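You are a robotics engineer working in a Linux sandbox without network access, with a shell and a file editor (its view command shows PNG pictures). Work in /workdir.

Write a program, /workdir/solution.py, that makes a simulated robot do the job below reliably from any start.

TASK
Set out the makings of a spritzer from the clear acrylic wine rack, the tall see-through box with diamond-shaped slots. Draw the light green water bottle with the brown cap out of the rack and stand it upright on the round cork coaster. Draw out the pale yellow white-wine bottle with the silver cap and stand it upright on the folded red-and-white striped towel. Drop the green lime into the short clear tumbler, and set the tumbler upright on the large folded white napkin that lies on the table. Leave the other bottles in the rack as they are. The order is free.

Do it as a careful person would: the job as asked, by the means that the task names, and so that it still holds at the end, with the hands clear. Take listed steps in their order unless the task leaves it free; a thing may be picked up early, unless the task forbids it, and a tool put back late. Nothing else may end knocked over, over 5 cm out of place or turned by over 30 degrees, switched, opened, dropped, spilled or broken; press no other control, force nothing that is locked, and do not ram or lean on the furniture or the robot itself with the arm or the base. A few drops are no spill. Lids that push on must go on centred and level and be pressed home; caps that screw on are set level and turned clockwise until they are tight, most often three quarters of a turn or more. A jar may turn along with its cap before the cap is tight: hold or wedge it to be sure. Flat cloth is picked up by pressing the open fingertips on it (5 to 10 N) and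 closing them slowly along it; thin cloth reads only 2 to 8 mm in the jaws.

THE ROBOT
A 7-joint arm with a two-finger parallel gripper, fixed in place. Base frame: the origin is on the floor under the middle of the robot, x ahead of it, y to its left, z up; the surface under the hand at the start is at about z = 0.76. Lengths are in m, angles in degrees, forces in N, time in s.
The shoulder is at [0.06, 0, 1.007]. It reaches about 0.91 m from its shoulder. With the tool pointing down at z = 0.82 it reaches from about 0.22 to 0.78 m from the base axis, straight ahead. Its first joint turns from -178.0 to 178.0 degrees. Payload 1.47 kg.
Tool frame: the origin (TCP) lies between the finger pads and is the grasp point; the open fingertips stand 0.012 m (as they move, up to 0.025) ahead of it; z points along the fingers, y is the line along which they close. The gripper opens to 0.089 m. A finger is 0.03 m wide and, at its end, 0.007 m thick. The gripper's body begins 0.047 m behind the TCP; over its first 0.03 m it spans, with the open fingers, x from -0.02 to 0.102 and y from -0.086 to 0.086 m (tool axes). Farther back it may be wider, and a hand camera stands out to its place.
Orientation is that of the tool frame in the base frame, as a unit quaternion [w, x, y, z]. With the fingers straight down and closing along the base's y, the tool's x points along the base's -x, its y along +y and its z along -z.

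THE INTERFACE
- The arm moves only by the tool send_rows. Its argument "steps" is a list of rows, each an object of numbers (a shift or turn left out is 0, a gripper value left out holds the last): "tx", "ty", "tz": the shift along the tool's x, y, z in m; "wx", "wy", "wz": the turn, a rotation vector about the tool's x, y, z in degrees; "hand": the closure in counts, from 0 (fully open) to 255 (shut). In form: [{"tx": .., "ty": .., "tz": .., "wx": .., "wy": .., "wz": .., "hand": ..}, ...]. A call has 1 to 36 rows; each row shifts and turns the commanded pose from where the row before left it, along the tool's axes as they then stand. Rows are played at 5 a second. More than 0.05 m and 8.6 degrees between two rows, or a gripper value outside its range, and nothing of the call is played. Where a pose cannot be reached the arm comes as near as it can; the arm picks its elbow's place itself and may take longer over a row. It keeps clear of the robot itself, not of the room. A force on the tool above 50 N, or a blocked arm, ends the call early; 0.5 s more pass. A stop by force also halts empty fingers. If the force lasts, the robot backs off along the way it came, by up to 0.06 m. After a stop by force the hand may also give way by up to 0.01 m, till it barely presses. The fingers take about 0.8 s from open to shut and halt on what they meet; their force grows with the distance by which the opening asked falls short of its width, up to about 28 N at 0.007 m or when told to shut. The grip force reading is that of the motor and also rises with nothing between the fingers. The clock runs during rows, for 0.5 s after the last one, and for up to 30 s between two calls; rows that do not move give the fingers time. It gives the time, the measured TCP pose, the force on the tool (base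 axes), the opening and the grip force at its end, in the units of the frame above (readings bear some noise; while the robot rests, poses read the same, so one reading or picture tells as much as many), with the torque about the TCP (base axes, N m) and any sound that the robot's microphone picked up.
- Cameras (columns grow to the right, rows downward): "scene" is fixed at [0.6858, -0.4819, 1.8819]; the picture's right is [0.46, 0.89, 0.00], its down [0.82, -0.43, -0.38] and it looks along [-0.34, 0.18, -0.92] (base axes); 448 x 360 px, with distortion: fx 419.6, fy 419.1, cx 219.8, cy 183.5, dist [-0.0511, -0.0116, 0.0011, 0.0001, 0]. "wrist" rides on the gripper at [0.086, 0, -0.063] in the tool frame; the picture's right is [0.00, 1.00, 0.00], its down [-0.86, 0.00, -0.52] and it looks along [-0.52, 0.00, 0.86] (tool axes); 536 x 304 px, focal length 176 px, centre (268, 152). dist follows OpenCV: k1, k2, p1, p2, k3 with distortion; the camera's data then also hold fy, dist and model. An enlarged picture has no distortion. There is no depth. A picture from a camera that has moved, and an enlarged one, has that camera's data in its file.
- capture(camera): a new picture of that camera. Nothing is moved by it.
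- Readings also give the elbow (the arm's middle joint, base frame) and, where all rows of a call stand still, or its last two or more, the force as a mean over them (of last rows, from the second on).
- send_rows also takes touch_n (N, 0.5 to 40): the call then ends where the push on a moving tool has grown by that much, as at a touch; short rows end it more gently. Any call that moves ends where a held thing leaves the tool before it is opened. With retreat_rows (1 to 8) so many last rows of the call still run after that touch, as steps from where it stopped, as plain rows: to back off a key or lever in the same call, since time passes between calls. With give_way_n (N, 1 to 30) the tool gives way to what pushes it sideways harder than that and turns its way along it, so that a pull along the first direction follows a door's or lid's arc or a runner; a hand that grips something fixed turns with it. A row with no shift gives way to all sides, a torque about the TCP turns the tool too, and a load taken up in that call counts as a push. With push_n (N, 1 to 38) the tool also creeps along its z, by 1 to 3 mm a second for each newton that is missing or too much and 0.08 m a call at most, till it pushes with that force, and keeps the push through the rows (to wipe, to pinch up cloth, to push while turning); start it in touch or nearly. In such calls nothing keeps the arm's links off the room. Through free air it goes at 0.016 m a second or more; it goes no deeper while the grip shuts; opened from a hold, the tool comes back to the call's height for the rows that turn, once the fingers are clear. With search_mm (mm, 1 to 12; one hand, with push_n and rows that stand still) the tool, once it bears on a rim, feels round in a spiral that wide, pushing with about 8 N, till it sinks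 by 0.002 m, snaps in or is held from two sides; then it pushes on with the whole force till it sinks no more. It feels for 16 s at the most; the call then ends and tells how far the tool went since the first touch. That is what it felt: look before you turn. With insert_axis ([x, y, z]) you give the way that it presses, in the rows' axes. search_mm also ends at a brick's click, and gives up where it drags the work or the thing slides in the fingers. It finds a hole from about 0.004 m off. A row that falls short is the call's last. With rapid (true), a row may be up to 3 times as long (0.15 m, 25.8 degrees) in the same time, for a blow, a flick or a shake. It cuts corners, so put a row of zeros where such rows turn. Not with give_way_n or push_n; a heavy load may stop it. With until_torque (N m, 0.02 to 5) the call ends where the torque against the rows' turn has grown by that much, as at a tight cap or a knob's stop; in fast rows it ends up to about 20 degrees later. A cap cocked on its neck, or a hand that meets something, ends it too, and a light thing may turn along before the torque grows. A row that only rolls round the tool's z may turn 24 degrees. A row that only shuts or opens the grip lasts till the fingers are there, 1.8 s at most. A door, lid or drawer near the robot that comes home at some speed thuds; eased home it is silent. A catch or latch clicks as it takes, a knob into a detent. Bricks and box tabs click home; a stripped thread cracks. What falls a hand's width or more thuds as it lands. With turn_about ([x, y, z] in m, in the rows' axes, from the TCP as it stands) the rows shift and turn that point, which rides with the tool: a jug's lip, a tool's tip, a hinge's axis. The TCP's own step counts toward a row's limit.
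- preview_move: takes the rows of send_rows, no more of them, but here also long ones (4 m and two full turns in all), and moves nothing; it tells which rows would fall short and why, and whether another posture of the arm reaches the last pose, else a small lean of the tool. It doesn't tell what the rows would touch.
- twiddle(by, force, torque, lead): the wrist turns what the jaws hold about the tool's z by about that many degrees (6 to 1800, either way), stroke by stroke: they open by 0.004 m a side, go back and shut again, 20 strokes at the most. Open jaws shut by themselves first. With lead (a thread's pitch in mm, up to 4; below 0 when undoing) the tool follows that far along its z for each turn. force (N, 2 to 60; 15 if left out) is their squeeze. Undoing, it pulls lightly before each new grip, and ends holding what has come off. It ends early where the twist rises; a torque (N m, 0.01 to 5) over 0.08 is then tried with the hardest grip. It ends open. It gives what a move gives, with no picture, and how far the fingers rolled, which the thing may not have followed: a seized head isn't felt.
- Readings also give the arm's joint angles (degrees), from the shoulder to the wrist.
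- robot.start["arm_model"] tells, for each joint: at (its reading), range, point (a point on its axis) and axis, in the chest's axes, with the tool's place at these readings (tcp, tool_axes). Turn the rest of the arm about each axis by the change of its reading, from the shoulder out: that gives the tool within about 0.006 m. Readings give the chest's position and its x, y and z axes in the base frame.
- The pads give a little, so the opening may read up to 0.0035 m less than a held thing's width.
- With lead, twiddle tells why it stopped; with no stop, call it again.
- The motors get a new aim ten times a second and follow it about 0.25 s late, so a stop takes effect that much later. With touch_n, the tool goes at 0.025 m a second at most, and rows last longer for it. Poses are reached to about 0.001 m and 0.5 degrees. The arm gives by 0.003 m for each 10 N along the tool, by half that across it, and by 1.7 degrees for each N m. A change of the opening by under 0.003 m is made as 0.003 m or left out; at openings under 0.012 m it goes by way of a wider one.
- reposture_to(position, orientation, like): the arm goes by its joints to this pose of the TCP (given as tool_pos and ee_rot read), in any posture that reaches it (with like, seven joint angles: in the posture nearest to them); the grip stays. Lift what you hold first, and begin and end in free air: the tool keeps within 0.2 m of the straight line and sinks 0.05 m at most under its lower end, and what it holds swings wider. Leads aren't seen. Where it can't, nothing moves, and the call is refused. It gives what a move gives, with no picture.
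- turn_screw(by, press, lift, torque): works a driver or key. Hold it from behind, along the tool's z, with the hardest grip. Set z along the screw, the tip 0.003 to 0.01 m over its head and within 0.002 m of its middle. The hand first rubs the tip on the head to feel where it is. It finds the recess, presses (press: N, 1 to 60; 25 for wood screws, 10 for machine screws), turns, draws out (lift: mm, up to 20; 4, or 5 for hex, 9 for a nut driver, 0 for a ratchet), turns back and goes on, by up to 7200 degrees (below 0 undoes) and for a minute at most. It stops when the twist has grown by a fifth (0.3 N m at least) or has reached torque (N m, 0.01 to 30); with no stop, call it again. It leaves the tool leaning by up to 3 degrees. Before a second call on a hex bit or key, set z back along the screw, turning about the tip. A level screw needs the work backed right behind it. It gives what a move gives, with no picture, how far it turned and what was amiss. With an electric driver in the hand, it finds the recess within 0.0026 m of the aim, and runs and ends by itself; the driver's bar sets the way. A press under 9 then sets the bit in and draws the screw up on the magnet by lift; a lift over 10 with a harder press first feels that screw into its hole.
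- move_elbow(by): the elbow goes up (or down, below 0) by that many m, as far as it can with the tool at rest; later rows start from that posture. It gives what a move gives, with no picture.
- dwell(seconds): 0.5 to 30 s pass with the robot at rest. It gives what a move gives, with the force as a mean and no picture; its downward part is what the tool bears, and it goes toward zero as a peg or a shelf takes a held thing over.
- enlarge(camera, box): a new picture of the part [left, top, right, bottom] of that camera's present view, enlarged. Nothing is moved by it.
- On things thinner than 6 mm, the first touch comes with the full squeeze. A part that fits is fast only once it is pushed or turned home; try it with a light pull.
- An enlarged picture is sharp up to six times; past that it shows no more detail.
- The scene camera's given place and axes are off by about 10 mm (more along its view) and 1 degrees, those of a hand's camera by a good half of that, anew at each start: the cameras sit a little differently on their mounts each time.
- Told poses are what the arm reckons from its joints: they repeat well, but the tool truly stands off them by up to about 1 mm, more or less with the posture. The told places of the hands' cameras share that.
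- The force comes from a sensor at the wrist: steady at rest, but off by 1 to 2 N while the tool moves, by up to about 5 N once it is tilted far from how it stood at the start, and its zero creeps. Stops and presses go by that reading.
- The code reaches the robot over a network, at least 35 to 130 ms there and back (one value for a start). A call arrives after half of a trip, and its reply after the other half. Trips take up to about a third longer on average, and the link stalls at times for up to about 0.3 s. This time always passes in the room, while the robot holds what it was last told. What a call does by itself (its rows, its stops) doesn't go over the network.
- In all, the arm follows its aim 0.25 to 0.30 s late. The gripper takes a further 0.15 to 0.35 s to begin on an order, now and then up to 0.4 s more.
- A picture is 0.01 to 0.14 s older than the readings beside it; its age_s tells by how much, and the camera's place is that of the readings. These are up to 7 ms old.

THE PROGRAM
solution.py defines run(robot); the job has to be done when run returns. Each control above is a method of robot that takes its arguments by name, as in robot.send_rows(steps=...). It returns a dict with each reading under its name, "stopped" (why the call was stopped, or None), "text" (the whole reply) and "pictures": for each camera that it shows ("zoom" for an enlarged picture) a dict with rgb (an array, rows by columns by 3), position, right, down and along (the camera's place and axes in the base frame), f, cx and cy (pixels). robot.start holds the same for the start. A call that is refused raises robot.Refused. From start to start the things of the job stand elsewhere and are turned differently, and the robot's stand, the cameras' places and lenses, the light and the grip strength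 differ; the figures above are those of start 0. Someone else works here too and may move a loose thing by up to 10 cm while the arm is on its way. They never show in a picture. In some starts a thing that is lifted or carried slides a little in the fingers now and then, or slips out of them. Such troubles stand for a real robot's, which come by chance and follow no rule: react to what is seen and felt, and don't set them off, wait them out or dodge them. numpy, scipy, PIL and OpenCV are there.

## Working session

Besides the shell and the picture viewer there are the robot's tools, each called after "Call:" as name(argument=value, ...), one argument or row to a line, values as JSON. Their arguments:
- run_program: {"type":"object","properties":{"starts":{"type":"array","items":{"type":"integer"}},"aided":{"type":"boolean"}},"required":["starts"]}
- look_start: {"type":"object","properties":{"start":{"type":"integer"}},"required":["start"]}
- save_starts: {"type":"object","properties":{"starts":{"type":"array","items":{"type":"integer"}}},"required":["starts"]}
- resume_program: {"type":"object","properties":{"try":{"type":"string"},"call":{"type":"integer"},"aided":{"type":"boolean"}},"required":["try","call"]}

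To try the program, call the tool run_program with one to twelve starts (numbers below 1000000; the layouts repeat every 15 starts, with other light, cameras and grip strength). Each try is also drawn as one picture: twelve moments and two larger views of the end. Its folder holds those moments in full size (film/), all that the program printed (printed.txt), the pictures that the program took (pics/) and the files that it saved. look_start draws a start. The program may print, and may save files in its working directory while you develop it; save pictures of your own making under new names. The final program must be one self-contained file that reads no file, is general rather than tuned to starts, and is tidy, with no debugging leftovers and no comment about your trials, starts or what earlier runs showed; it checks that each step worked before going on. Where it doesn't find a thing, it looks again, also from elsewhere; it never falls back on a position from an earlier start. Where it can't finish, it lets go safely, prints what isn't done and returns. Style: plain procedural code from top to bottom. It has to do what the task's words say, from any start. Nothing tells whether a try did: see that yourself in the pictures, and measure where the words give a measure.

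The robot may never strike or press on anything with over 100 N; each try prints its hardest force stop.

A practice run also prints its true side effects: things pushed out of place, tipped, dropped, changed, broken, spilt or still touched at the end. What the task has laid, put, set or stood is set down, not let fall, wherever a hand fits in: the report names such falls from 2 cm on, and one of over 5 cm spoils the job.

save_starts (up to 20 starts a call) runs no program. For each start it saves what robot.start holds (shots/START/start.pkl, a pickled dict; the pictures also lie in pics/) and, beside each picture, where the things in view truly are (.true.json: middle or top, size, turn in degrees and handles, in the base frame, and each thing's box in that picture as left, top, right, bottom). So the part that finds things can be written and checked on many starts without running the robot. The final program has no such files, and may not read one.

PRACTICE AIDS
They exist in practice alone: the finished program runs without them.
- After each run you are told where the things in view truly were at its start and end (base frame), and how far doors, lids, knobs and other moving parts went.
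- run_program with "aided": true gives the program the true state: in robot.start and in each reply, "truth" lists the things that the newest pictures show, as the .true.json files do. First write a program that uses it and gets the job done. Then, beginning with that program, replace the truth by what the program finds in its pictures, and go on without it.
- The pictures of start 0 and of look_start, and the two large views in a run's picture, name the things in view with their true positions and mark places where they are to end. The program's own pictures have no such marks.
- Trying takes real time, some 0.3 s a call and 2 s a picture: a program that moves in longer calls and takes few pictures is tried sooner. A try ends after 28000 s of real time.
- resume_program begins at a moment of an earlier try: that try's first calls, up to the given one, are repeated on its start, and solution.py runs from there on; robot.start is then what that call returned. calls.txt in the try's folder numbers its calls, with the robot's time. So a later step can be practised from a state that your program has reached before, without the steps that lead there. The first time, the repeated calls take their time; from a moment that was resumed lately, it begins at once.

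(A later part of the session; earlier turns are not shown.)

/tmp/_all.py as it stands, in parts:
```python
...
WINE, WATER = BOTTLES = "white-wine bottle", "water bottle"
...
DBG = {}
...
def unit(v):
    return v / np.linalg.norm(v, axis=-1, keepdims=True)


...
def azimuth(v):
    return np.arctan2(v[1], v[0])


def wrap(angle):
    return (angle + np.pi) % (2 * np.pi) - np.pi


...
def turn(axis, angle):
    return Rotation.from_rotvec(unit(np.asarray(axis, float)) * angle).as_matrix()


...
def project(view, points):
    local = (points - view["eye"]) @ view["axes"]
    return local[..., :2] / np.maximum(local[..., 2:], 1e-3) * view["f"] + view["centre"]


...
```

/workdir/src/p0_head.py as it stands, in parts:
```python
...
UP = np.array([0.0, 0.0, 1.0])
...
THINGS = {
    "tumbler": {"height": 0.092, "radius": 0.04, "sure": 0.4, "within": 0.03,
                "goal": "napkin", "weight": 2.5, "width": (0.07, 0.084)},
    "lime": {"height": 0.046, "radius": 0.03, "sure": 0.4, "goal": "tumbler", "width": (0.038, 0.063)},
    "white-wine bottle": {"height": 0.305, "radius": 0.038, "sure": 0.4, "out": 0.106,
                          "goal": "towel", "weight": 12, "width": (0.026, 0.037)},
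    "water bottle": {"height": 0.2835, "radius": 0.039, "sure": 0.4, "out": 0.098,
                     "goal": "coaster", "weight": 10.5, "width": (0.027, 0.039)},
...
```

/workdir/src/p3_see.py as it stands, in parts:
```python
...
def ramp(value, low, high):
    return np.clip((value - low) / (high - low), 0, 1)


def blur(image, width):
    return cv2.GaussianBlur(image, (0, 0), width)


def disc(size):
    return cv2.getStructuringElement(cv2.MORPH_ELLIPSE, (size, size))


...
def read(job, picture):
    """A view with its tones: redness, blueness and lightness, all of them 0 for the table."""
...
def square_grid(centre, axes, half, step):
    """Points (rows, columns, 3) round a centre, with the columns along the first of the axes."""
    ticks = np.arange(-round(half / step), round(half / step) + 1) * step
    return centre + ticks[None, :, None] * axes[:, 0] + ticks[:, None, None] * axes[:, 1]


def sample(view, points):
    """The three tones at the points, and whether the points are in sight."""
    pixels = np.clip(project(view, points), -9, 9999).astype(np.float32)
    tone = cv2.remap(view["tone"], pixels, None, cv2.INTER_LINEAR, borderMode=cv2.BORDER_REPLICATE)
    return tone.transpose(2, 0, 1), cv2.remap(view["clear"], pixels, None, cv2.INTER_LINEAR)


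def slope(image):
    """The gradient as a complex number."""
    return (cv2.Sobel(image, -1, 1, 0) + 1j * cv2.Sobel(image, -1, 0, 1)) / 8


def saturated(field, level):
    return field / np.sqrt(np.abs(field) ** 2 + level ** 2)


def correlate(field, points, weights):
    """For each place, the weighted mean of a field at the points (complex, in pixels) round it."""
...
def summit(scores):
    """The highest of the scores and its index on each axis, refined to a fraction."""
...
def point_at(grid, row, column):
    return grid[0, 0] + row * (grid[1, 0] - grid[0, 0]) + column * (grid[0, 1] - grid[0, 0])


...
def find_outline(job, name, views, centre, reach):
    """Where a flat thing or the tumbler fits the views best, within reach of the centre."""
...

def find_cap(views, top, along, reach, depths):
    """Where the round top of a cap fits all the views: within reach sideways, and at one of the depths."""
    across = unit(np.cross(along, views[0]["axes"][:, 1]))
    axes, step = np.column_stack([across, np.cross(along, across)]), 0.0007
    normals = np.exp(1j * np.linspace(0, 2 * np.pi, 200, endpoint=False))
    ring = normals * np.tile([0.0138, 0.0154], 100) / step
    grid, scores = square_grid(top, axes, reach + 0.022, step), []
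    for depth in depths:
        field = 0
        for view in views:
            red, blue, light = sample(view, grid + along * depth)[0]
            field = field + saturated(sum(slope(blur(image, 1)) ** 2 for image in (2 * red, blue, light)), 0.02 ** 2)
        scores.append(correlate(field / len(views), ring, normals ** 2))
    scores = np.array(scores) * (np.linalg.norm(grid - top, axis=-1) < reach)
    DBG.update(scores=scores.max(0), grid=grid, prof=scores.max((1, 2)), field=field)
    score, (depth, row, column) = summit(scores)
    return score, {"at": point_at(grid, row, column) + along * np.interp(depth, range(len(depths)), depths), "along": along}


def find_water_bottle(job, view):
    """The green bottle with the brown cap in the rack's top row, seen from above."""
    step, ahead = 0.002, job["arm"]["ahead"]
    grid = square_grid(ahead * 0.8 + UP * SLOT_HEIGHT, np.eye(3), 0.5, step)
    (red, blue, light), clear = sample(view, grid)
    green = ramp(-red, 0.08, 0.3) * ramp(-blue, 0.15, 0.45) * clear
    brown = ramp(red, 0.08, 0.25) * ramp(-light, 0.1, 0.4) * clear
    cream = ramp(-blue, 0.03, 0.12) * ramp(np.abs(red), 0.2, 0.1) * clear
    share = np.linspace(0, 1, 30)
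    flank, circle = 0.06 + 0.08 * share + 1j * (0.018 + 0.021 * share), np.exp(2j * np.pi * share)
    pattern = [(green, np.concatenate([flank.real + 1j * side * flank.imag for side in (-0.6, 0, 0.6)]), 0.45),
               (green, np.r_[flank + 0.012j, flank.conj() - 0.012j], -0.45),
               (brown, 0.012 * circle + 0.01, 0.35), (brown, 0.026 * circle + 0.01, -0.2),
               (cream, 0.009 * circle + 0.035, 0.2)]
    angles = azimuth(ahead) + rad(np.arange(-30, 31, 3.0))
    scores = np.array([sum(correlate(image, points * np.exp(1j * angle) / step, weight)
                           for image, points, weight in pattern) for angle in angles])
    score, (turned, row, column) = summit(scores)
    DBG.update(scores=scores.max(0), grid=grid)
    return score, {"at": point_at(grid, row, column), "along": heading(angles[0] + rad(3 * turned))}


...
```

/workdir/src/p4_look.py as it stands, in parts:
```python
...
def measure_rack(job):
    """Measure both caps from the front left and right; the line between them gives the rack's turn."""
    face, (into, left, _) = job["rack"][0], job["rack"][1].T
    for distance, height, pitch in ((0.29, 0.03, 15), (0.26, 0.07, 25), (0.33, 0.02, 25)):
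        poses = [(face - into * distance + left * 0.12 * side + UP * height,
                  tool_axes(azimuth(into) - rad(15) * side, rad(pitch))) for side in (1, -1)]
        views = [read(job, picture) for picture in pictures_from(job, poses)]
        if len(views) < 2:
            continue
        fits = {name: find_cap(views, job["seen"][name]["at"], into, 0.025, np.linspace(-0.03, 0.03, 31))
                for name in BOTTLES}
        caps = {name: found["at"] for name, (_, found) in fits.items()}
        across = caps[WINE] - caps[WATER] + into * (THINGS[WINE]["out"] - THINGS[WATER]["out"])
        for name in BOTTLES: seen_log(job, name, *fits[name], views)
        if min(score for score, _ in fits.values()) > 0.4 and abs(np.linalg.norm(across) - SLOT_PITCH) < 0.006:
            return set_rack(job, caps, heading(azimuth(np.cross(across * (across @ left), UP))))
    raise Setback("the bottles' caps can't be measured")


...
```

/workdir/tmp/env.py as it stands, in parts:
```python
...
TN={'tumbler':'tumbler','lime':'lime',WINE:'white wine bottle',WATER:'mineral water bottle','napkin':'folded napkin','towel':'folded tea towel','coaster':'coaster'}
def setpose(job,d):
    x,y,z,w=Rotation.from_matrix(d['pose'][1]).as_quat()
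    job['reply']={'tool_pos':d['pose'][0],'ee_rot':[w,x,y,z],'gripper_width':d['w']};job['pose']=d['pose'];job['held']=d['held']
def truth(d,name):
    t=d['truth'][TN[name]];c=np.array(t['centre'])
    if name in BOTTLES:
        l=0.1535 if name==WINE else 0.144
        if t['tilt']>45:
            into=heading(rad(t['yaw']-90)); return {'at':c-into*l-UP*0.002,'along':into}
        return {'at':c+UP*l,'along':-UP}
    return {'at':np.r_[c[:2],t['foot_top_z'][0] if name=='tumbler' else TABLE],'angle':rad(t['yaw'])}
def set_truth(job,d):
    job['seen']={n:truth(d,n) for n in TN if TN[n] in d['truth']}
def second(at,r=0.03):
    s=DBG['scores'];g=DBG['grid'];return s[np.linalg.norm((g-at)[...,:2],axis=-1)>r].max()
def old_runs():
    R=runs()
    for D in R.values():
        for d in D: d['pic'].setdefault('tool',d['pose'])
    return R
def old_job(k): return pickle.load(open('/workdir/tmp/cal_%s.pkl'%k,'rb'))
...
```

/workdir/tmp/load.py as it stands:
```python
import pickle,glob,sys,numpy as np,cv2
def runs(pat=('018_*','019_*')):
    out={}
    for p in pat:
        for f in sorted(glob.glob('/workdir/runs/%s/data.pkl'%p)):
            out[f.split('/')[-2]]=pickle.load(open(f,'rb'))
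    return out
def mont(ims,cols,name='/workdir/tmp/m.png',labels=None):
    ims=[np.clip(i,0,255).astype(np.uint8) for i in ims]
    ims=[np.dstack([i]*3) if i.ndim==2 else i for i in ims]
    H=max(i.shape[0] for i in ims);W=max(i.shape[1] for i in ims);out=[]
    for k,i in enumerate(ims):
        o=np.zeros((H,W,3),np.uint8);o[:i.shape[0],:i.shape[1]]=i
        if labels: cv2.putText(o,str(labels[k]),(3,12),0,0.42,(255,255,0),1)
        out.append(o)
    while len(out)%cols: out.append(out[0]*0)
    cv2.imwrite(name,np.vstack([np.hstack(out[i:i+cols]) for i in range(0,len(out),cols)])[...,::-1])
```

View /workdir/tmp/m.png

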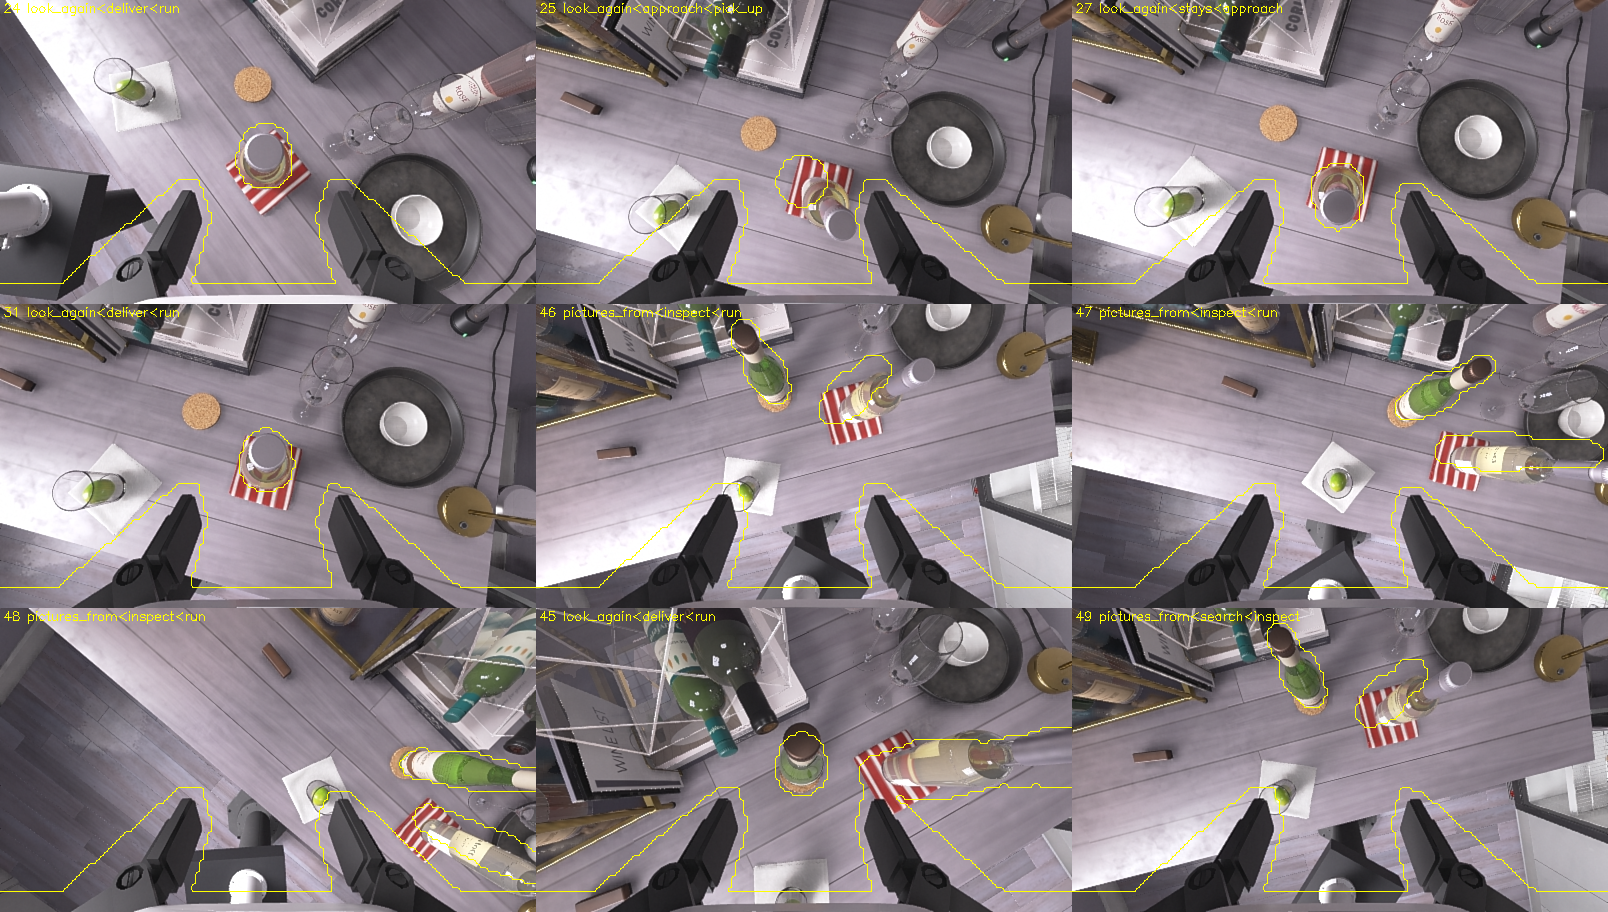

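```bash
cd /workdir; python - <<'E'
import re
p='src/p3_see.py';s=open(p).read()
a=s.index('def find_cap(');b=s.index('def find_water_bottle')
s=s[:a]+'''def cap_colour(name, tone):
    """How much the tones look like the silver cap of the wine bottle or the brown one of the water bottle."""
    red, blue, light = tone
    if name == WINE:
        return ramp(np.hypot(red, blue), 0.25, 0.15) * ramp(light, -1.3, -1.0)
    return ramp(red, -0.05, 0.03) * ramp(light, -0.2, -0.5)


def find_cap(name, views, top, along, reach, depths):
    """Where the round top of a cap fits all the views: within reach sideways, and at one of the depths."""
    across = unit(np.cross(along, views[0]["axes"][:, 1]))
    axes, step = np.column_stack([across, np.cross(along, across)]), 0.0007
    normals = np.exp(1j * np.linspace(0, 2 * np.pi, 200, endpoint=False))
    ring = normals * np.tile([0.0138, 0.0154], 100) / step
    grid, scores = square_grid(top, axes, reach + 0.022, step), []
    for depth in depths:
        field = colour = 0
        for view in views:
            red, blue, light = tone = sample(view, grid + along * depth)[0]
            field = field + saturated(sum(slope(blur(image, 1)) ** 2 for image in (2 * red, blue, light)), 0.02 ** 2)
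            colour = colour + cap_colour(name, tone)
        colour = correlate(colour / len(views), 0.6 * ring, 1)
        scores.append(correlate(field / len(views), ring, normals ** 2) * ramp(colour, 0.2, 0.6))
    scores = np.array(scores) * (np.linalg.norm(grid - top, axis=-1) < reach)
    DBG.update(scores=scores.max(0), grid=grid, prof=scores.max((1, 2)), field=field)
    score, (depth, row, column) = summit(scores)
    return score, {"at": point_at(grid, row, column) + along * np.interp(depth, range(len(depths)), depths), "along": along}


'''+s[b:]
open(p,'w').write(s)
p='src/p4_look.py';s=open(p).read()
s=s.replace('find_cap(views, top,','find_cap(name, views, top,').replace('find_cap(views, job','find_cap(name, views, job')
open(p,'w').write(s)
E
cd tmp; cat > a2.py <<'E'
from env import *
R=old_runs()
print(list(R))
D=R['019_start7']
for i,d in enumerate(D): print(i,d['tag'],d['held'])
E
python a2.py
```

```text
['018_start0', '018_start2', '018_start3', '018_start4', '018_start5', '019_start10', '019_start11', '019_start12', '019_start13', '019_start14', '019_start16', '019_start6', '019_start7', '019_start8', '019_start9']
0 table None
1 table None
2 table None
3 rack None
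4 rackzoom None
5 rack None
6 rackzoom None
7 again tumbler None
8 again tumbler None
9 again napkin tumbler
10 again tumbler None
11 again lime None
12 again lime None
13 again tumbler lime
14 again lime None
15 again white-wine bottle None
16 again white-wine bottle None
17 again towel white-wine bottle
18 again white-wine bottle None
19 again water bottle None
20 again water bottle None
21 again coaster water bottle
22 again water bottle None
23 final None
24 final None
```

```bash
cd /workdir/tmp; cat > a2.py <<'E'
from env import *
R=old_runs()
for k,D in R.items():
    job=old_job(k);out={WINE:[],WATER:[]}
    for i,d in enumerate(D):
        if 'zoom' in d['tag'] or d['held']: continue
        for name in BOTTLES:
            if not(d['tag']=='again '+name or d['tag'] in('final','rack')): continue
            setpose(job,d);set_truth(job,d);v=read(job,d['pic']);t=truth(d,name)
            px=project(v,t['at'])
            if not(10<px[0]<526 and 10<px[1]<230): continue
            if (t['at']-v['eye'])@t['along']<0.03: continue
            across = unit(np.cross(t['along'], v["axes"][:, 1]))
            g=square_grid(t['at'],np.column_stack([across,np.cross(t['along'],across)]),0.007,0.001)
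            tone=sample(v,g)[0]
            sc,f=find_cap(name,[v],t['at'],t['along'],0.03 if t['along'][2]>-.5 else 0.12,[0.0])
            out[name].append('%s %s %.2f/%.2f e%d'%(d['tag'][:1]+('s' if t['along'][2]<-.5 else 'r'),np.median(tone,(1,2)).round(2),sc,second(f['at'],0.012) if t['along'][2]<-.5 else 0,1000*np.linalg.norm(f['at']-t['at'])))
    print(k,job['table colour'])
    for n in out: print('  ',n[:3],' | '.join(out[n]))
E
python a2.py
```

```text
018_start0 [147. 141. 155.]
   whi rr [-0.    0.01 -0.37] 0.79/0.00 e1 | rr [-0.    0.02 -0.29] 0.59/0.00 e4 | ar [-0.    0.01 -0.23] 0.92/0.00 e1 | ar [-0.01  0.02 -0.55] 0.87/0.00 e1 | as [-0.01 -0.01  0.13] 0.87/0.78 e0 | fs [-0.01 -0.01 -0.16] 0.61/0.41 e0 | fs [-0.   -0.02  0.  ] 0.75/0.38 e1
   wat rr [ 0.18 -0.13 -0.99] 0.85/0.00 e5 | rr [ 0.17 -0.13 -0.96] 0.83/0.00 e4 | ar [ 0.15 -0.12 -0.85] 0.98/0.00 e1 | ar [ 0.14 -0.12 -0.94] 0.94/0.00 e1 | as [ 0.15 -0.17 -0.08] 0.36/0.27 e3 | fs [ 0.12 -0.13 -0.53] 0.80/0.54 e1 | fs [ 0.15 -0.17 -0.49] 0.97/0.17 e0
018_start2 [157. 146. 149.]
   whi rr [-0.    0.02 -0.19] 0.59/0.00 e3 | rr [-0.01  0.01 -0.24] 0.42/0.00 e7 | ar [-0.    0.01 -0.15] 0.86/0.00 e2 | ar [-0.    0.01 -0.42] 0.83/0.00 e0 | as [-0.01 -0.    0.06] 0.92/0.46 e1 | fs [-0.01  0.    0.03] 0.57/0.40 e3
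   wat rr [ 0.15 -0.1  -0.85] 0.77/0.00 e5 | rr [ 0.18 -0.14 -0.94] 0.74/0.00 e5 | ar [ 0.15 -0.13 -0.79] 0.95/0.00 e1 | ar [ 0.14 -0.12 -0.88] 0.88/0.00 e1 | as [ 0.14 -0.16 -0.13] 0.42/0.30 e2 | fs [ 0.14 -0.14 -0.27] 0.51/0.40 e7 | fs [ 0.14 -0.16 -0.54] 0.82/0.55 e3
018_start3 [148. 139. 150.]
   whi rr [ 0.01  0.02 -0.28] 0.65/0.00 e2 | rr [-0.01  0.02 -0.27] 0.45/0.00 e8 | ar [-0.    0.02 -0.23] 0.84/0.00 e1 | ar [-0.    0.04 -0.57] 0.81/0.00 e1 | as [-0.   -0.01  0.08] 0.88/0.62 e0 | fs [ 0.   -0.01  0.04] 0.63/0.41 e2
   wat rr [ 0.19 -0.1  -0.96] 0.84/0.00 e3 | rr [ 0.16 -0.12 -0.91] 0.69/0.00 e3 | ar [ 0.14 -0.09 -0.77] 0.98/0.00 e0 | ar [ 0.14 -0.08 -1.04] 0.92/0.00 e0 | as [ 0.15 -0.17 -0.3 ] 0.80/0.34 e0 | fs [ 0.15 -0.16 -0.44] 0.90/0.50 e0 | fs [ 0.16 -0.15 -0.76] 0.89/0.66 e4
018_start4 [121. 104. 101.]
   whi rr [-0.    0.   -0.34] 0.57/0.00 e3 | rr [-0.01  0.   -0.38] 0.55/0.00 e3 | ar [-0.01  0.   -0.37] 0.88/0.00 e0 | ar [-0.01  0.01 -0.47] 0.86/0.00 e1 | as [-0.02 -0.02  0.  ] 0.88/0.61 e1 | fs [-0.01 -0.01 -0.11] 0.56/0.50 e2
   wat rr [ 0.19 -0.12 -0.97] 0.83/0.00 e4 | rr [ 0.16 -0.17 -0.98] 0.69/0.00 e2 | ar [ 0.14 -0.13 -0.79] 0.95/0.00 e1 | ar [ 0.14 -0.14 -0.91] 0.86/0.00 e1 | as [ 0.15 -0.19 -0.4 ] 0.87/0.46 e0 | fs [ 0.15 -0.18 -0.4 ] 0.76/0.19 e1
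018_start5 [184. 178. 192.]
   whi rr [ 0.    0.03 -0.14] 0.67/0.00 e3 | rr [-0.    0.03  0.01] 0.53/0.00 e6 | ar [-0.01  0.03 -0.25] 0.93/0.00 e2 | ar [-0.01  0.04 -0.46] 0.87/0.00 e1 | as [-0.   -0.    0.01] 0.82/0.56 e2 | fs [ 0.    0.   -0.02] 0.61/0.41 e1
   wat rr [ 0.18 -0.08 -0.85] 0.86/0.00 e5 | rr [ 0.15 -0.11 -0.68] 0.75/0.00 e3 | ar [ 0.14 -0.1  -0.69] 0.96/0.00 e1 | ar [ 0.14 -0.09 -0.8 ] 0.91/0.00 e0 | as [ 0.16 -0.16 -0.54] 0.97/0.46 e1 | fs [ 0.16 -0.14 -0.68] 0.84/0.51 e2 | fs [ 0.15 -0.14 -0.64] 0.87/0.70 e4
019_start10 [135. 126. 132.]
   whi rr [ 0.    0.   -0.17] 0.63/0.00 e1 | rr [ 0.01  0.01 -0.26] 0.69/0.00 e5 | ar [ 0.    0.   -0.26] 0.90/0.00 e1 | ar [ 0.01  0.   -0.38] 0.90/0.00 e0 | as [-0.01 -0.01  0.03] 0.84/0.78 e0 | fs [-0.01 -0.   -0.13] 0.87/0.40 e2 | fs [-0.01 -0.01  0.04] 0.71/0.48 e2
   wat rr [ 0.18 -0.13 -0.88] 0.84/0.00 e1 | rr [ 0.15 -0.12 -0.96] 0.71/0.00 e3 | ar [ 0.15 -0.13 -0.81] 0.96/0.00 e2 | ar [ 0.15 -0.12 -0.88] 0.91/0.00 e2 | as [ 0.14 -0.16 -0.38] 0.86/0.47 e1 | fs [ 0.15 -0.15 -0.68] 0.88/0.42 e2 | fs [ 0.15 -0.14 -0.74] 0.76/0.61 e2
019_start11 [146. 147. 163.]
   whi rr [-0.    0.01 -0.18] 0.62/0.00 e4 | rr [-0.01  0.01 -0.19] 0.56/0.00 e4 | ar [-0.01  0.   -0.18] 0.86/0.00 e1 | ar [-0.01  0.01 -0.33] 0.85/0.00 e0 | as [-0.01 -0.01  0.  ] 0.83/0.51 e1 | fs [-0.01 -0.01  0.01] 0.66/0.50 e1
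   wat rr [ 0.16 -0.1  -0.82] 0.79/0.00 e1 | rr [ 0.15 -0.12 -0.87] 0.79/0.00 e5 | ar [ 0.14 -0.13 -0.77] 0.97/0.00 e1 | ar [ 0.14 -0.13 -0.84] 0.92/0.00 e1 | as [ 0.15 -0.17 -0.06] 0.29/0.25 e53 | fs [ 0.14 -0.17 -0.55] 0.96/0.58 e0 | fs [ 0.14 -0.16 -0.61] 0.79/0.59 e1
019_start12 [178. 161. 169.]
   whi rr [ 0.    0.03 -0.2 ] 0.59/0.00 e1 | rr [ 0.    0.03 -0.18] 0.51/0.00 e8 | ar [-0.    0.03 -0.11] 0.88/0.00 e0 | ar [-0.01  0.03 -0.36] 0.85/0.00 e1 | as [ 0.   -0.01 -0.05] 0.73/0.55 e5 | fs [-0.   -0.01 -0.  ] 0.83/0.44 e7
   wat rr [ 0.16 -0.08 -0.81] 0.78/0.00 e8 | rr [ 0.16 -0.12 -0.89] 0.73/0.00 e1 | ar [ 0.14 -0.12 -0.73] 0.96/0.00 e1 | ar [ 0.15 -0.12 -0.82] 0.89/0.00 e1 | as [ 0.15 -0.17 -0.19] 0.38/0.33 e0 | fs [ 0.16 -0.16 -0.49] 0.90/0.56 e1
019_start13 [152. 139. 150.]
   whi rr [-0.01 -0.   -0.19] 0.70/0.00 e4 | rr [-0.    0.   -0.13] 0.56/0.00 e4 | ar [-0.01 -0.   -0.19] 0.74/0.00 e0 | ar [-0.01 -0.   -0.2 ] 0.69/0.00 e0 | as [-0.02 -0.   -0.13] 0.92/0.45 e0 | fs [-0.01 -0.   -0.2 ] 0.65/0.45 e2
   wat rr [ 0.17 -0.14 -0.96] 0.78/0.00 e5 | rr [ 0.17 -0.13 -0.85] 0.80/0.00 e4 | ar [ 0.14 -0.15 -0.66] 0.91/0.00 e0 | ar [ 0.14 -0.15 -0.89] 0.88/0.00 e0 | as [ 0.13 -0.15 -0.63] 0.93/0.50 e0 | fs [ 0.14 -0.14 -0.93] 0.69/0.50 e1 | fs [ 0.14 -0.14 -0.96] 0.74/0.65 e0
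019_start14 [123. 114. 119.]
   whi rr [ 0.    0.01 -0.14] 0.63/0.00 e5 | rr [-0.    0.01 -0.01] 0.70/0.00 e3 | ar [-0.    0.    0.01] 0.82/0.00 e0 | ar [-0.01  0.   -0.09] 0.66/0.00 e0 | as [-0.01 -0.01  0.03] 0.92/0.61 e0 | fs [-0.   -0.   -0.21] 0.57/0.41 e1 | fs [-0.01 -0.01 -0.18] 0.81/0.55 e8
   wat rr [ 0.2  -0.13 -0.89] 0.81/0.00 e6 | rr [ 0.13 -0.12 -0.66] 0.75/0.00 e6 | ar [ 0.14 -0.14 -0.67] 0.95/0.00 e0 | ar [ 0.15 -0.14 -0.86] 0.88/0.00 e1 | as [ 0.15 -0.17 -0.2 ] 0.53/0.33 e1 | fs [ 0.16 -0.16 -0.63] 0.84/0.47 e0
019_start16 [207. 190. 197.]
   whi rr [ 0.04 -0.01 -0.28] 0.76/0.00 e0 | rr [ 0.03 -0.   -0.19] 0.54/0.00 e5 | ar [ 0.04 -0.01 -0.3 ] 0.90/0.00 e1 | ar [ 0.05 -0.02 -0.29] 0.86/0.00 e1 | as [-0.01  0.01 -0.09] 0.96/0.52 e1 | fs [-0.    0.01 -0.03] 0.59/0.43 e1
   wat rr [ 0.2  -0.13 -1.  ] 0.86/0.00 e6 | rr [ 0.16 -0.16 -0.88] 0.68/0.00 e5 | ar [ 0.16 -0.14 -0.81] 0.95/0.00 e1 | ar [ 0.16 -0.14 -0.85] 0.87/0.00 e1 | as [ 0.14 -0.14 -0.36] 0.84/0.35 e1 | fs [ 0.13 -0.14 -0.23] 0.51/0.28 e5 | fs [ 0.14 -0.15 -0.67] 0.82/0.65 e3
019_start6 [187. 183. 204.]
   whi rr [-0.01  0.01 -0.28] 0.68/0.00 e1 | rr [-0.01  0.02 -0.18] 0.55/0.00 e1 | ar [-0.01  0.02 -0.23] 0.92/0.00 e1 | ar [-0.02  0.02 -0.42] 0.86/0.00 e1 | as [-0.   -0.01 -0.15] 0.88/0.51 e1 | fs [ 0.01 -0.01 -0.06] 0.78/0.44 e2
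   wat rr [ 0.18 -0.12 -1.03] 0.85/0.00 e1 | rr [ 0.16 -0.12 -0.89] 0.79/0.00 e3 | ar [ 0.14 -0.11 -0.81] 0.98/0.00 e1 | ar [ 0.14 -0.11 -0.93] 0.91/0.00 e1 | as [ 0.15 -0.16 -0.71] 0.97/0.43 e0 | fs [ 0.16 -0.15 -0.76] 0.92/0.44 e3 | fs [ 0.15 -0.14 -0.94] 0.81/0.62 e5
019_start7 [154. 150. 173.]
   whi rr [-0.01  0.   -0.29] 0.75/0.00 e0 | rr [-0.01  0.01 -0.32] 0.56/0.00 e0 | ar [-0.01  0.   -0.2 ] 0.90/0.00 e0 | ar [-0.01  0.01 -0.42] 0.84/0.00 e1 | as [-0.01 -0.01 -0.04] 0.79/0.61 e1 | fs [-0.   -0.01 -0.12] 0.85/0.44 e2
   wat rr [ 0.16 -0.14 -1.05] 0.86/0.00 e2 | rr [ 0.16 -0.13 -1.08] 0.76/0.00 e3 | ar [ 0.14 -0.13 -0.83] 0.97/0.00 e1 | ar [ 0.14 -0.12 -1.  ] 0.91/0.00 e1 | as [ 0.14 -0.17 -0.49] 0.84/0.25 e1 | fs [ 0.15 -0.15 -0.81] 0.89/0.44 e4
019_start8 [146. 141. 158.]
   whi rr [-0.01  0.03 -0.33] 0.74/0.00 e2 | rr [-0.01  0.03 -0.28] 0.63/0.00 e2 | ar [-0.01  0.03 -0.29] 0.87/0.00 e1 | ar [-0.03  0.05 -0.5 ] 0.87/0.00 e0 | as [-0.   -0.03 -0.11] 0.84/0.76 e8 | fs [ 0.   -0.03 -0.06] 0.81/0.43 e6
   wat rr [ 0.16 -0.11 -1.01] 0.84/0.00 e2 | rr [ 0.15 -0.12 -0.98] 0.77/0.00 e3 | ar [ 0.14 -0.1  -0.86] 0.97/0.00 e1 | ar [ 0.14 -0.09 -0.97] 0.91/0.00 e0 | as [ 0.16 -0.2  -0.56] 0.95/0.44 e1
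019_start9 [211. 203. 213.]
   whi rr [ 0.03  0.01 -0.32] 0.75/0.00 e2 | rr [ 0.03  0.01 -0.23] 0.53/0.00 e24 | ar [ 0.02  0.01 -0.36] 0.85/0.00 e1 | ar [ 0.03  0.01 -0.55] 0.83/0.00 e0 | as [-0.01 -0.01  0.05] 0.77/0.58 e6 | fs [-0.   -0.    0.02] 0.81/0.45 e5
   wat rr [ 0.21 -0.13 -1.03] 0.81/0.00 e1 | rr [ 0.18 -0.12 -0.89] 0.75/0.00 e4 | ar [ 0.17 -0.13 -0.96] 0.90/0.00 e0 | ar [ 0.17 -0.13 -1.11] 0.86/0.00 e0 | as [ 0.1  -0.15 -0.01] 0.47/0.35 e51 | fs [ 0.16 -0.15 -0.73] 0.89/0.51 e0
```

```bash
cd /workdir; python - <<'E'
p='src/p3_see.py';s=open(p).read()
a=s.index('def cap_colour(');b=s.index('def find_cap(')
s=s[:a]+s[b:]
s=s.replace('''            red, blue, light = tone = sample(view, grid + along * depth)[0]
''','''            red, blue, light = sample(view, grid + along * depth)[0]
''').replace('colour = colour + cap_colour(name, tone)','colour = colour + ramp(np.abs(red + 1j * blue - THINGS[name]["cap hue"]), 0.17, 0.1)')
open(p,'w').write(s)
p='src/p0_head.py';s=open(p).read()
s=s.replace('"out": 0.106,','"out": 0.106, "cap hue": 0,').replace('"out": 0.098,','"out": 0.098, "cap hue": 0.15 - 0.14j,')
open(p,'w').write(s)
E
cd tmp; python a2.py | cut -c1-330 | sed 's/\[[^]]*\]//g' | head -45
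cat > a3.py <<'E'
from env import *
R=old_runs()
def of(job,name,tone,sig,gain,close=13):
    red, blue, light = tone
    inside = gain * blur(cv2.morphologyEx(ramp(red, 0.2, 0.6), cv2.MORPH_CLOSE, disc(close)), sig)
    return -saturated(slope(blur(inside, 1.2)), 0.08)
import env
for sig,gain in ((3,2),(6,4),(5,3)):
  env.outline_field=lambda j,n,t: of(j,n,t,sig,gain)
  print(sig,gain)
  for k,D in R.items():
    job=old_job(k);setpose(job,D[0]);job['seen']={};t=truth(D[0],'towel')
    views=[read(job,d['pic']) for d in D[:3]]
    sc,f=env.find_outline(job,'towel',views,t['at'],0.7)
    e=(f['at']-t['at'])@turn(UP,t['angle'])*1000
    print(' ',k[4:],'%.2f/%.2f'%(sc,second(f['at'],0.15)),e[:2].round(0),end=';')
  print()
E
python a3.py
```

```text
018_start0 
   whi rr  0.79/0.00 e1 | rr  0.59/0.00 e4 | ar  0.92/0.00 e1 | ar  0.87/0.00 e1 | as  0.87/0.78 e0 | fs  0.61/0.41 e0 | fs  0.75/0.35 e1
   wat rr  0.85/0.00 e5 | rr  0.83/0.00 e4 | ar  0.98/0.00 e1 | ar  0.94/0.00 e1 | as  0.98/0.24 e1 | fs  0.80/0.54 e1 | fs  0.97/0.26 e0
018_start2 
   whi rr  0.59/0.00 e3 | rr  0.42/0.00 e7 | ar  0.86/0.00 e2 | ar  0.83/0.00 e0 | as  0.92/0.46 e1 | fs  0.57/0.38 e3
   wat rr  0.77/0.00 e5 | rr  0.74/0.00 e5 | ar  0.95/0.00 e1 | ar  0.88/0.00 e1 | as  0.94/0.30 e0 | fs  0.89/0.27 e1 | fs  0.82/0.39 e3
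018_start3 
   whi rr  0.65/0.00 e2 | rr  0.45/0.00 e8 | ar  0.84/0.00 e1 | ar  0.81/0.00 e1 | as  0.88/0.62 e0 | fs  0.63/0.41 e2
   wat rr  0.84/0.00 e3 | rr  0.69/0.00 e3 | ar  0.98/0.00 e0 | ar  0.92/0.00 e0 | as  0.98/0.53 e0 | fs  0.94/0.59 e2 | fs  0.89/0.66 e4
018_start4 
   whi rr  0.57/0.00 e3 | rr  0.55/0.00 e3 | ar  0.88/0.00 e0 | ar  0.86/0.00 e1 | as  0.88/0.61 e1 | fs  0.56/0.50 e2
   wat rr  0.83/0.00 e4 | rr  0.69/0.00 e2 | ar  0.95/0.00 e1 | ar  0.86/0.00 e1 | as  0.87/0.37 e0 | fs  0.76/0.30 e1
018_start5 
   whi rr  0.67/0.00 e3 | rr  0.53/0.00 e6 | ar  0.93/0.00 e2 | ar  0.87/0.00 e1 | as  0.82/0.56 e2 | fs  0.61/0.41 e1
   wat rr  0.86/0.00 e5 | rr  0.75/0.00 e3 | ar  0.96/0.00 e1 | ar  0.91/0.00 e0 | as  0.97/0.31 e1 | fs  0.84/0.41 e2 | fs  0.87/0.70 e4
019_start10 
   whi rr  0.63/0.00 e1 | rr  0.69/0.00 e5 | ar  0.90/0.00 e1 | ar  0.90/0.00 e0 | as  0.84/0.78 e0 | fs  0.87/0.40 e2 | fs  0.71/0.48 e2
   wat rr  0.84/0.00 e1 | rr  0.71/0.00 e3 | ar  0.96/0.00 e2 | ar  0.91/0.00 e2 | as  0.95/0.47 e1 | fs  0.88/0.42 e2 | fs  0.76/0.61 e2
019_start11 
   whi rr  0.62/0.00 e4 | rr  0.56/0.00 e4 | ar  0.86/0.00 e1 | ar  0.85/0.00 e0 | as  0.83/0.51 e1 | fs  0.66/0.49 e1
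   wat rr  0.79/0.00 e1 | rr  0.79/0.00 e5 | ar  0.97/0.00 e1 | ar  0.92/0.00 e1 | as  0.97/0.18 e1 | fs  0.96/0.37 e0 | fs  0.79/0.59 e1
019_start12 
   whi rr  0.59/0.00 e1 | rr  0.51/0.00 e8 | ar  0.88/0.00 e0 | ar  0.85/0.00 e1 | as  0.73/0.55 e5 | fs  0.83/0.42 e7
   wat rr  0.78/0.00 e8 | rr  0.73/0.00 e1 | ar  0.96/0.00 e1 | ar  0.89/0.00 e1 | as  0.86/0.32 e1 | fs  0.90/0.56 e1
019_start13 
   whi rr  0.70/0.00 e4 | rr  0.56/0.00 e4 | ar  0.74/0.00 e0 | ar  0.69/0.00 e0 | as  0.92/0.48 e0 | fs  0.65/0.45 e2
   wat rr  0.78/0.00 e5 | rr  0.80/0.00 e4 | ar  0.91/0.00 e0 | ar  0.88/0.00 e0 | as  0.93/0.30 e0 | fs  0.69/0.51 e1 | fs  0.74/0.65 e0
019_start14 
   whi rr  0.63/0.00 e5 | rr  0.70/0.00 e3 | ar  0.82/0.00 e0 | ar  0.66/0.00 e0 | as  0.92/0.61 e0 | fs  0.57/0.41 e1 | fs  0.81/0.55 e8
   wat rr  0.81/0.00 e6 | rr  0.75/0.00 e6 | ar  0.95/0.00 e0 | ar  0.88/0.00 e1 | as  0.94/0.32 e0 | fs  0.84/0.36 e0
019_start16 
   whi rr  0.76/0.00 e0 | rr  0.54/0.00 e5 | ar  0.90/0.00 e1 | ar  0.86/0.00 e1 | as  0.96/0.52 e1 | fs  0.59/0.37 e1
   wat rr  0.86/0.00 e6 | rr  0.68/0.00 e5 | ar  0.95/0.00 e1 | ar  0.87/0.00 e1 | as  0.93/0.40 e2 | fs  0.87/0.39 e1 | fs  0.82/0.65 e3
019_start6 
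   whi rr  0.68/0.00 e1 | rr  0.55/0.00 e1 | ar  0.92/0.00 e1 | ar  0.86/0.00 e1 | as  0.88/0.51 e1 | fs  0.78/0.44 e2
   wat rr  0.85/0.00 e1 | rr  0.79/0.00 e3 | ar  0.98/0.00 e1 | ar  0.91/0.00 e1 | as  0.97/0.44 e0 | fs  0.92/0.43 e3 | fs  0.81/0.62 e5
019_start7 
   whi rr  0.75/0.00 e0 | rr  0.56/0.00 e0 | ar  0.90/0.00 e0 | ar  0.84/0.00 e1 | as  0.79/0.61 e1 | fs  0.85/0.42 e2
   wat rr  0.86/0.00 e2 | rr  0.76/0.00 e3 | ar  0.97/0.00 e1 | ar  0.91/0.00 e1 | as  0.84/0.33 e1 | fs  0.89/0.49 e4
019_start8 
   whi rr  0.74/0.00 e2 | rr  0.63/0.00 e2 | ar  0.87/0.00 e1 | ar  0.87/0.00 e0 | as  0.84/0.76 e8 | fs  0.81/0.41 e6
   wat rr  0.84/0.00 e2 | rr  0.77/0.00 e3 | ar  0.97/0.00 e1 | ar  0.91/0.00 e0 | as  0.95/0.40 e1
019_start9 
   whi rr  0.75/0.00 e2 | rr  0.53/0.00 e24 | ar  0.85/0.00 e1 | ar  0.83/0.00 e0 | as  0.77/0.58 e6 | fs  0.81/0.45 e5
   wat rr  0.81/0.00 e1 | rr  0.75/0.00 e4 | ar  0.90/0.00 e0 | ar  0.86/0.00 e0 | as  0.96/0.22 e0 | fs  0.89/0.51 e0
3 2
  start0 0.88/0.02 [-10.  -2.];  start2 0.90/0.04 [-12.  -1.];  start3 0.86/0.03 [-13.  -4.];  start4 0.89/0.06 [-10.  -3.];  start5 0.89/0.04 [-14.  -0.];  start10 0.88/0.03 [-8. -2.];  start11 0.89/0.04 [-13.  -0.];  start12 0.90/0.04 [-12.   1.];  start13 0.90/0.01 [-14.  -1.];  start14 0.88/0.01 [-9.  1.];  start16 0.88/0.12 [-12.  -1.];  start6 0.90/0.02 [-12.  -5.];  start7 0.91/0.02 [-13.  -5.];  start8 0.90/0.03 [-12.  -4.];  start9 0.90/0.07 [-10.  -2.];
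6 4
  start0 0.92/0.02 [-10.  -2.];  start2 0.92/0.04 [-13.  -0.];  start3 0.91/0.03 [-12.  -3.];  start4 0.92/0.05 [-9. -3.];  start5 0.92/0.04 [-14.  -0.];  start10 0.92/0.02 [-8. -2.];  start11 0.92/0.05 [-12.  -0.];  start12 0.93/0.05 [-11.   1.];  start13 0.93/0.01 [-13.  -1.];  start14 0.92/0.01 [-8.  1.];  start16 0.92/0.12 [-12.  -1.];  start6 0.93/0.01 [-12.  -6.];  start7 0.93/0.01 [-13.  -5.];  start8 0.92/0.03 [-12.  -4.];  start9 0.93/0.06 [-9. -2.];
5 3
  start0 0.90/0.02 [-10.  -2.];  start2 0.91/0.04 [-13.  -0.];  start3 0.89/0.03 [-12.  -3.];  start4 0.91/0.05 [-9. -3.];  start5 0.90/0.04 [-14.  -0.];  start10 0.91/0.02 [-8. -2.];  start11 0.91/0.04 [-12.  -0.];  start12 0.91/0.05 [-11.   1.];  start13 0.91/0.01 [-13.  -1.];  start14 0.90/0.01 [-9.  1.];  start16 0.90/0.12 [-12.  -1.];  start6 0.91/0.01 [-12.  -6.];  start7 0.92/0.01 [-13.  -5.];  start8 0.91/0.03 [-12.  -4.];  start9 0.91/0.06 [-9. -2.];
```

```bash
cd /workdir/tmp; cat > a4.py <<'E'
from env import *
R=old_runs();ims=[];lab=[]
for k,D in R.items():
    job=old_job(k);setpose(job,D[0]);job['seen']={};t=truth(D[0],'towel')
    tt=D[0]['truth'][TN['towel']]
    views=[read(job,d['pic']) for d in D[:3]]
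    g=square_grid(t['at']+UP*0.017,turn(UP,t['angle']),0.12,0.001)
    best=max(range(3),key=lambda i:sample(views[i],g)[1].mean())
    im=cv2.remap(D[best]['pic']['rgb'],np.float32(project(views[best],g)),None,cv2.INTER_CUBIC)
    cv2.drawMarker(im,(120,120),(0,255,0));ims.append(im);lab.append('%s %d'%(k[4:],np.degrees(wrap(t['angle']-azimuth(job['rack'][1][:,0])))))
print(tt)
mont(ims,5,labels=lab)
E
python a4.py
```

```text
{'name': 'folded tea towel', 'centre': [0.267, -0.554, 0.771], 'size': [0.158, 0.164, 0.017], 'yaw': -135.0, 'tilt': 2, 'foot_top_z': [0.759, 0.783]}
```

View /workdir/tmp/m.png

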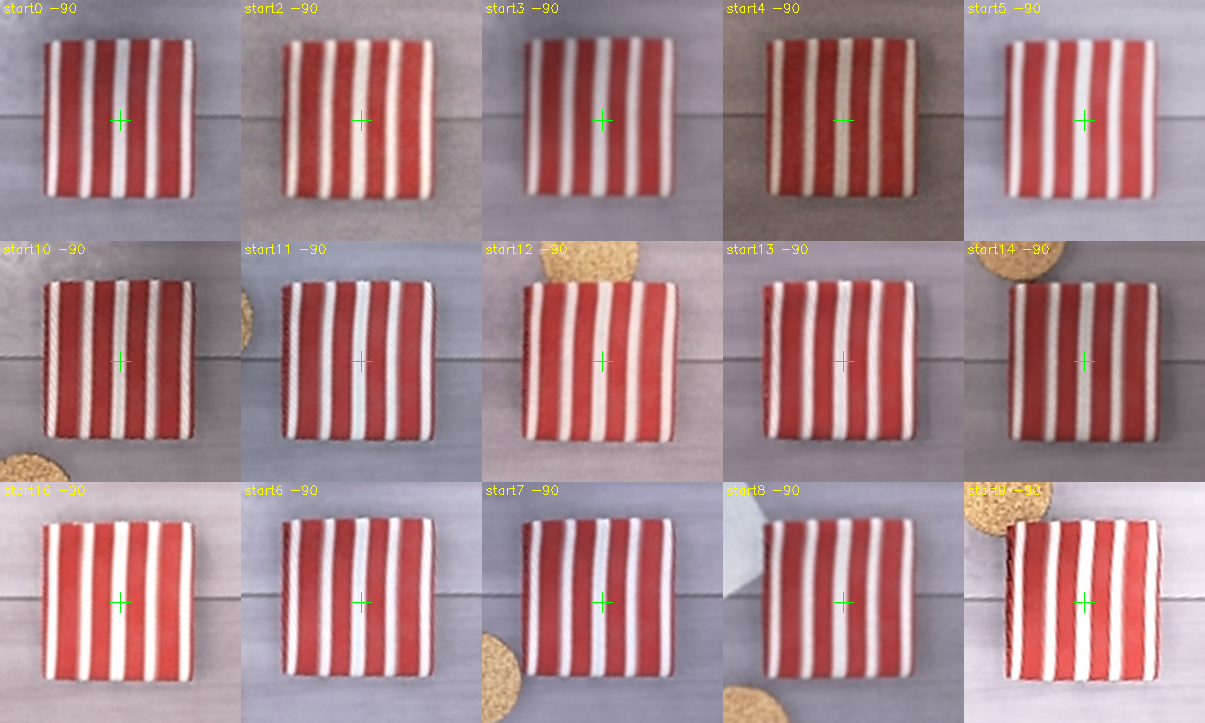

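```bash
cd /workdir/tmp; cat > a3.py <<'E'
from env import *
R=old_runs()
def of(job,name,tone,sig,gain,op):
    red, blue, light = tone
    r=ramp(red, 0.2, 0.6)
    if op: r=cv2.morphologyEx(r, cv2.MORPH_OPEN, disc(op))
    inside = gain * blur(cv2.morphologyEx(r, cv2.MORPH_CLOSE, disc(13)) if op>=0 else r, sig)
    return -saturated(slope(blur(inside, 1.2)), 0.08)
import env
for sig,gain,op,r in ((5,3,5,0.07),(6,2,5,0.07),(5,3,7,0.07),(7,3,5,0.07)):
  env.outline_field=lambda j,n,t: of(j,n,t,sig,gain,op)
  THINGS['towel']['radius']=r
  print(sig,gain,op,r)
  for mode in 'sha':
   for k,D in R.items():
    job=old_job(k);job['seen']={}
    if mode=='s':
        d=D[0];setpose(job,d);views=[read(job,d['pic']) for d in D[:3]]
    else:
        d=[d for d in D if d['tag']==('again towel' if mode=='h' else 'again white-wine bottle')][-1];setpose(job,d);set_truth(job,d);views=[read(job,d['pic'])]
    t=truth(d,'towel')
    sc,f=env.find_outline(job,'towel',views,t['at'],0.13)
    e=(f['at']-t['at'])@turn(UP,t['angle'])*1000
    print(' %.2f(%d,%d)'%(sc,*e[:2].round(0)),end='')
   print()
E
python a3.py
```

```text
5 3 5 0.07
 0.85(-5,-1) 0.85(-8,0) 0.84(-7,-3) 0.86(-5,-2) 0.85(-9,0) 0.86(-7,-2) 0.87(-11,0) 0.87(-8,1) 0.87(-11,-1) 0.85(-5,1) 0.85(-8,0) 0.87(-8,-5) 0.87(-10,-5) 0.87(-8,-4) 0.88(-8,-2)
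 0.58(11,11) 0.62(10,10) 0.64(7,8) 0.61(9,11) 0.61(3,12) 0.65(6,13) 0.62(6,11) 0.62(6,12) 0.64(3,8) 0.59(5,7) 0.67(4,12) 0.60(9,10) 0.63(4,10) 0.65(4,10) 0.72(5,10)
 0.62(-2,-9) 0.50(-1,10) 0.40(-1,-13) 0.51(2,-9) 0.55(-2,-9) 0.55(1,14) 0.60(0,-6) 0.62(0,-15) 0.59(-1,-9) 0.53(-2,-7) 0.39(0,16) 0.55(1,-11) 0.53(0,-11) 0.42(4,13) 0.55(4,-15)
6 2 5 0.07
 0.75(-6,-1) 0.75(-8,0) 0.74(-7,-3) 0.76(-6,-2) 0.74(-10,0) 0.76(-8,-2) 0.77(-11,0) 0.76(-8,1) 0.77(-12,-1) 0.74(-5,1) 0.74(-9,0) 0.76(-9,-5) 0.77(-10,-5) 0.76(-9,-4) 0.77(-9,-2)
 0.49(11,11) 0.52(10,10) 0.53(8,8) 0.51(10,11) 0.51(4,11) 0.55(6,10) 0.52(6,9) 0.51(6,12) 0.52(3,9) 0.49(4,5) 0.58(5,10) 0.51(10,10) 0.53(4,8) 0.56(5,9) 0.61(5,9)
 0.48(-1,-10) 0.40(0,10) 0.29(-1,-13) 0.40(3,-11) 0.42(-1,-10) 0.46(2,10) 0.49(0,-8) 0.53(-1,-13) 0.48(0,-10) 0.41(-2,-8) 0.29(0,15) 0.44(2,-13) 0.42(0,-12) 0.34(4,13) 0.46(4,-14)
5 3 7 0.07
 0.85(-3,-1) 0.84(-5,1) 0.84(-5,-2) 0.86(-3,-2) 0.83(-7,0) 0.86(-4,-1) 0.85(-7,0) 0.86(-5,1) 0.85(-7,-1) 0.84(-2,1) 0.84(-5,0) 0.85(-6,-5) 0.85(-7,-4) 0.84(-5,-3) 0.86(-5,-1)
 0.58(11,11) 0.60(11,10) 0.61(9,8) 0.60(10,11) 0.60(4,12) 0.63(7,8) 0.61(6,11) 0.60(7,12) 0.59(4,9) 0.59(4,7) 0.67(4,12) 0.59(10,10) 0.62(4,10) 0.65(4,10) 0.72(5,9)
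 0.58(-2,-9) 0.48(-1,11) 0.36(-1,-13) 0.50(3,-10) 0.53(-2,-8) 0.53(1,3) 0.57(0,-7) 0.61(0,-15) 0.56(-1,-10) 0.51(-3,-8) 0.33(1,14) 0.54(1,-12) 0.51(0,-10) 0.41(2,2) 0.54(4,-15)
7 3 5 0.07
 0.82(-6,-1) 0.83(-8,0) 0.82(-7,-3) 0.83(-6,-2) 0.82(-9,0) 0.83(-7,-2) 0.84(-10,0) 0.84(-8,1) 0.84(-11,-1) 0.82(-5,1) 0.82(-8,0) 0.83(-9,-5) 0.84(-10,-5) 0.83(-8,-4) 0.84(-8,-2)
 0.53(11,13) 0.57(10,12) 0.58(6,10) 0.55(9,13) 0.55(2,13) 0.59(4,12) 0.57(6,11) 0.55(5,14) 0.56(1,10) 0.53(2,8) 0.63(4,12) 0.54(9,12) 0.57(3,10) 0.61(5,11) 0.66(3,11)
 0.53(0,-11) 0.45(1,11) 0.34(0,-14) 0.45(4,-11) 0.47(-1,-11) 0.51(2,15) 0.54(1,-8) 0.58(-1,-16) 0.53(1,-11) 0.45(0,-8) 0.34(1,21) 0.49(3,-13) 0.46(0,-13) 0.39(4,15) 0.51(3,-17)
```

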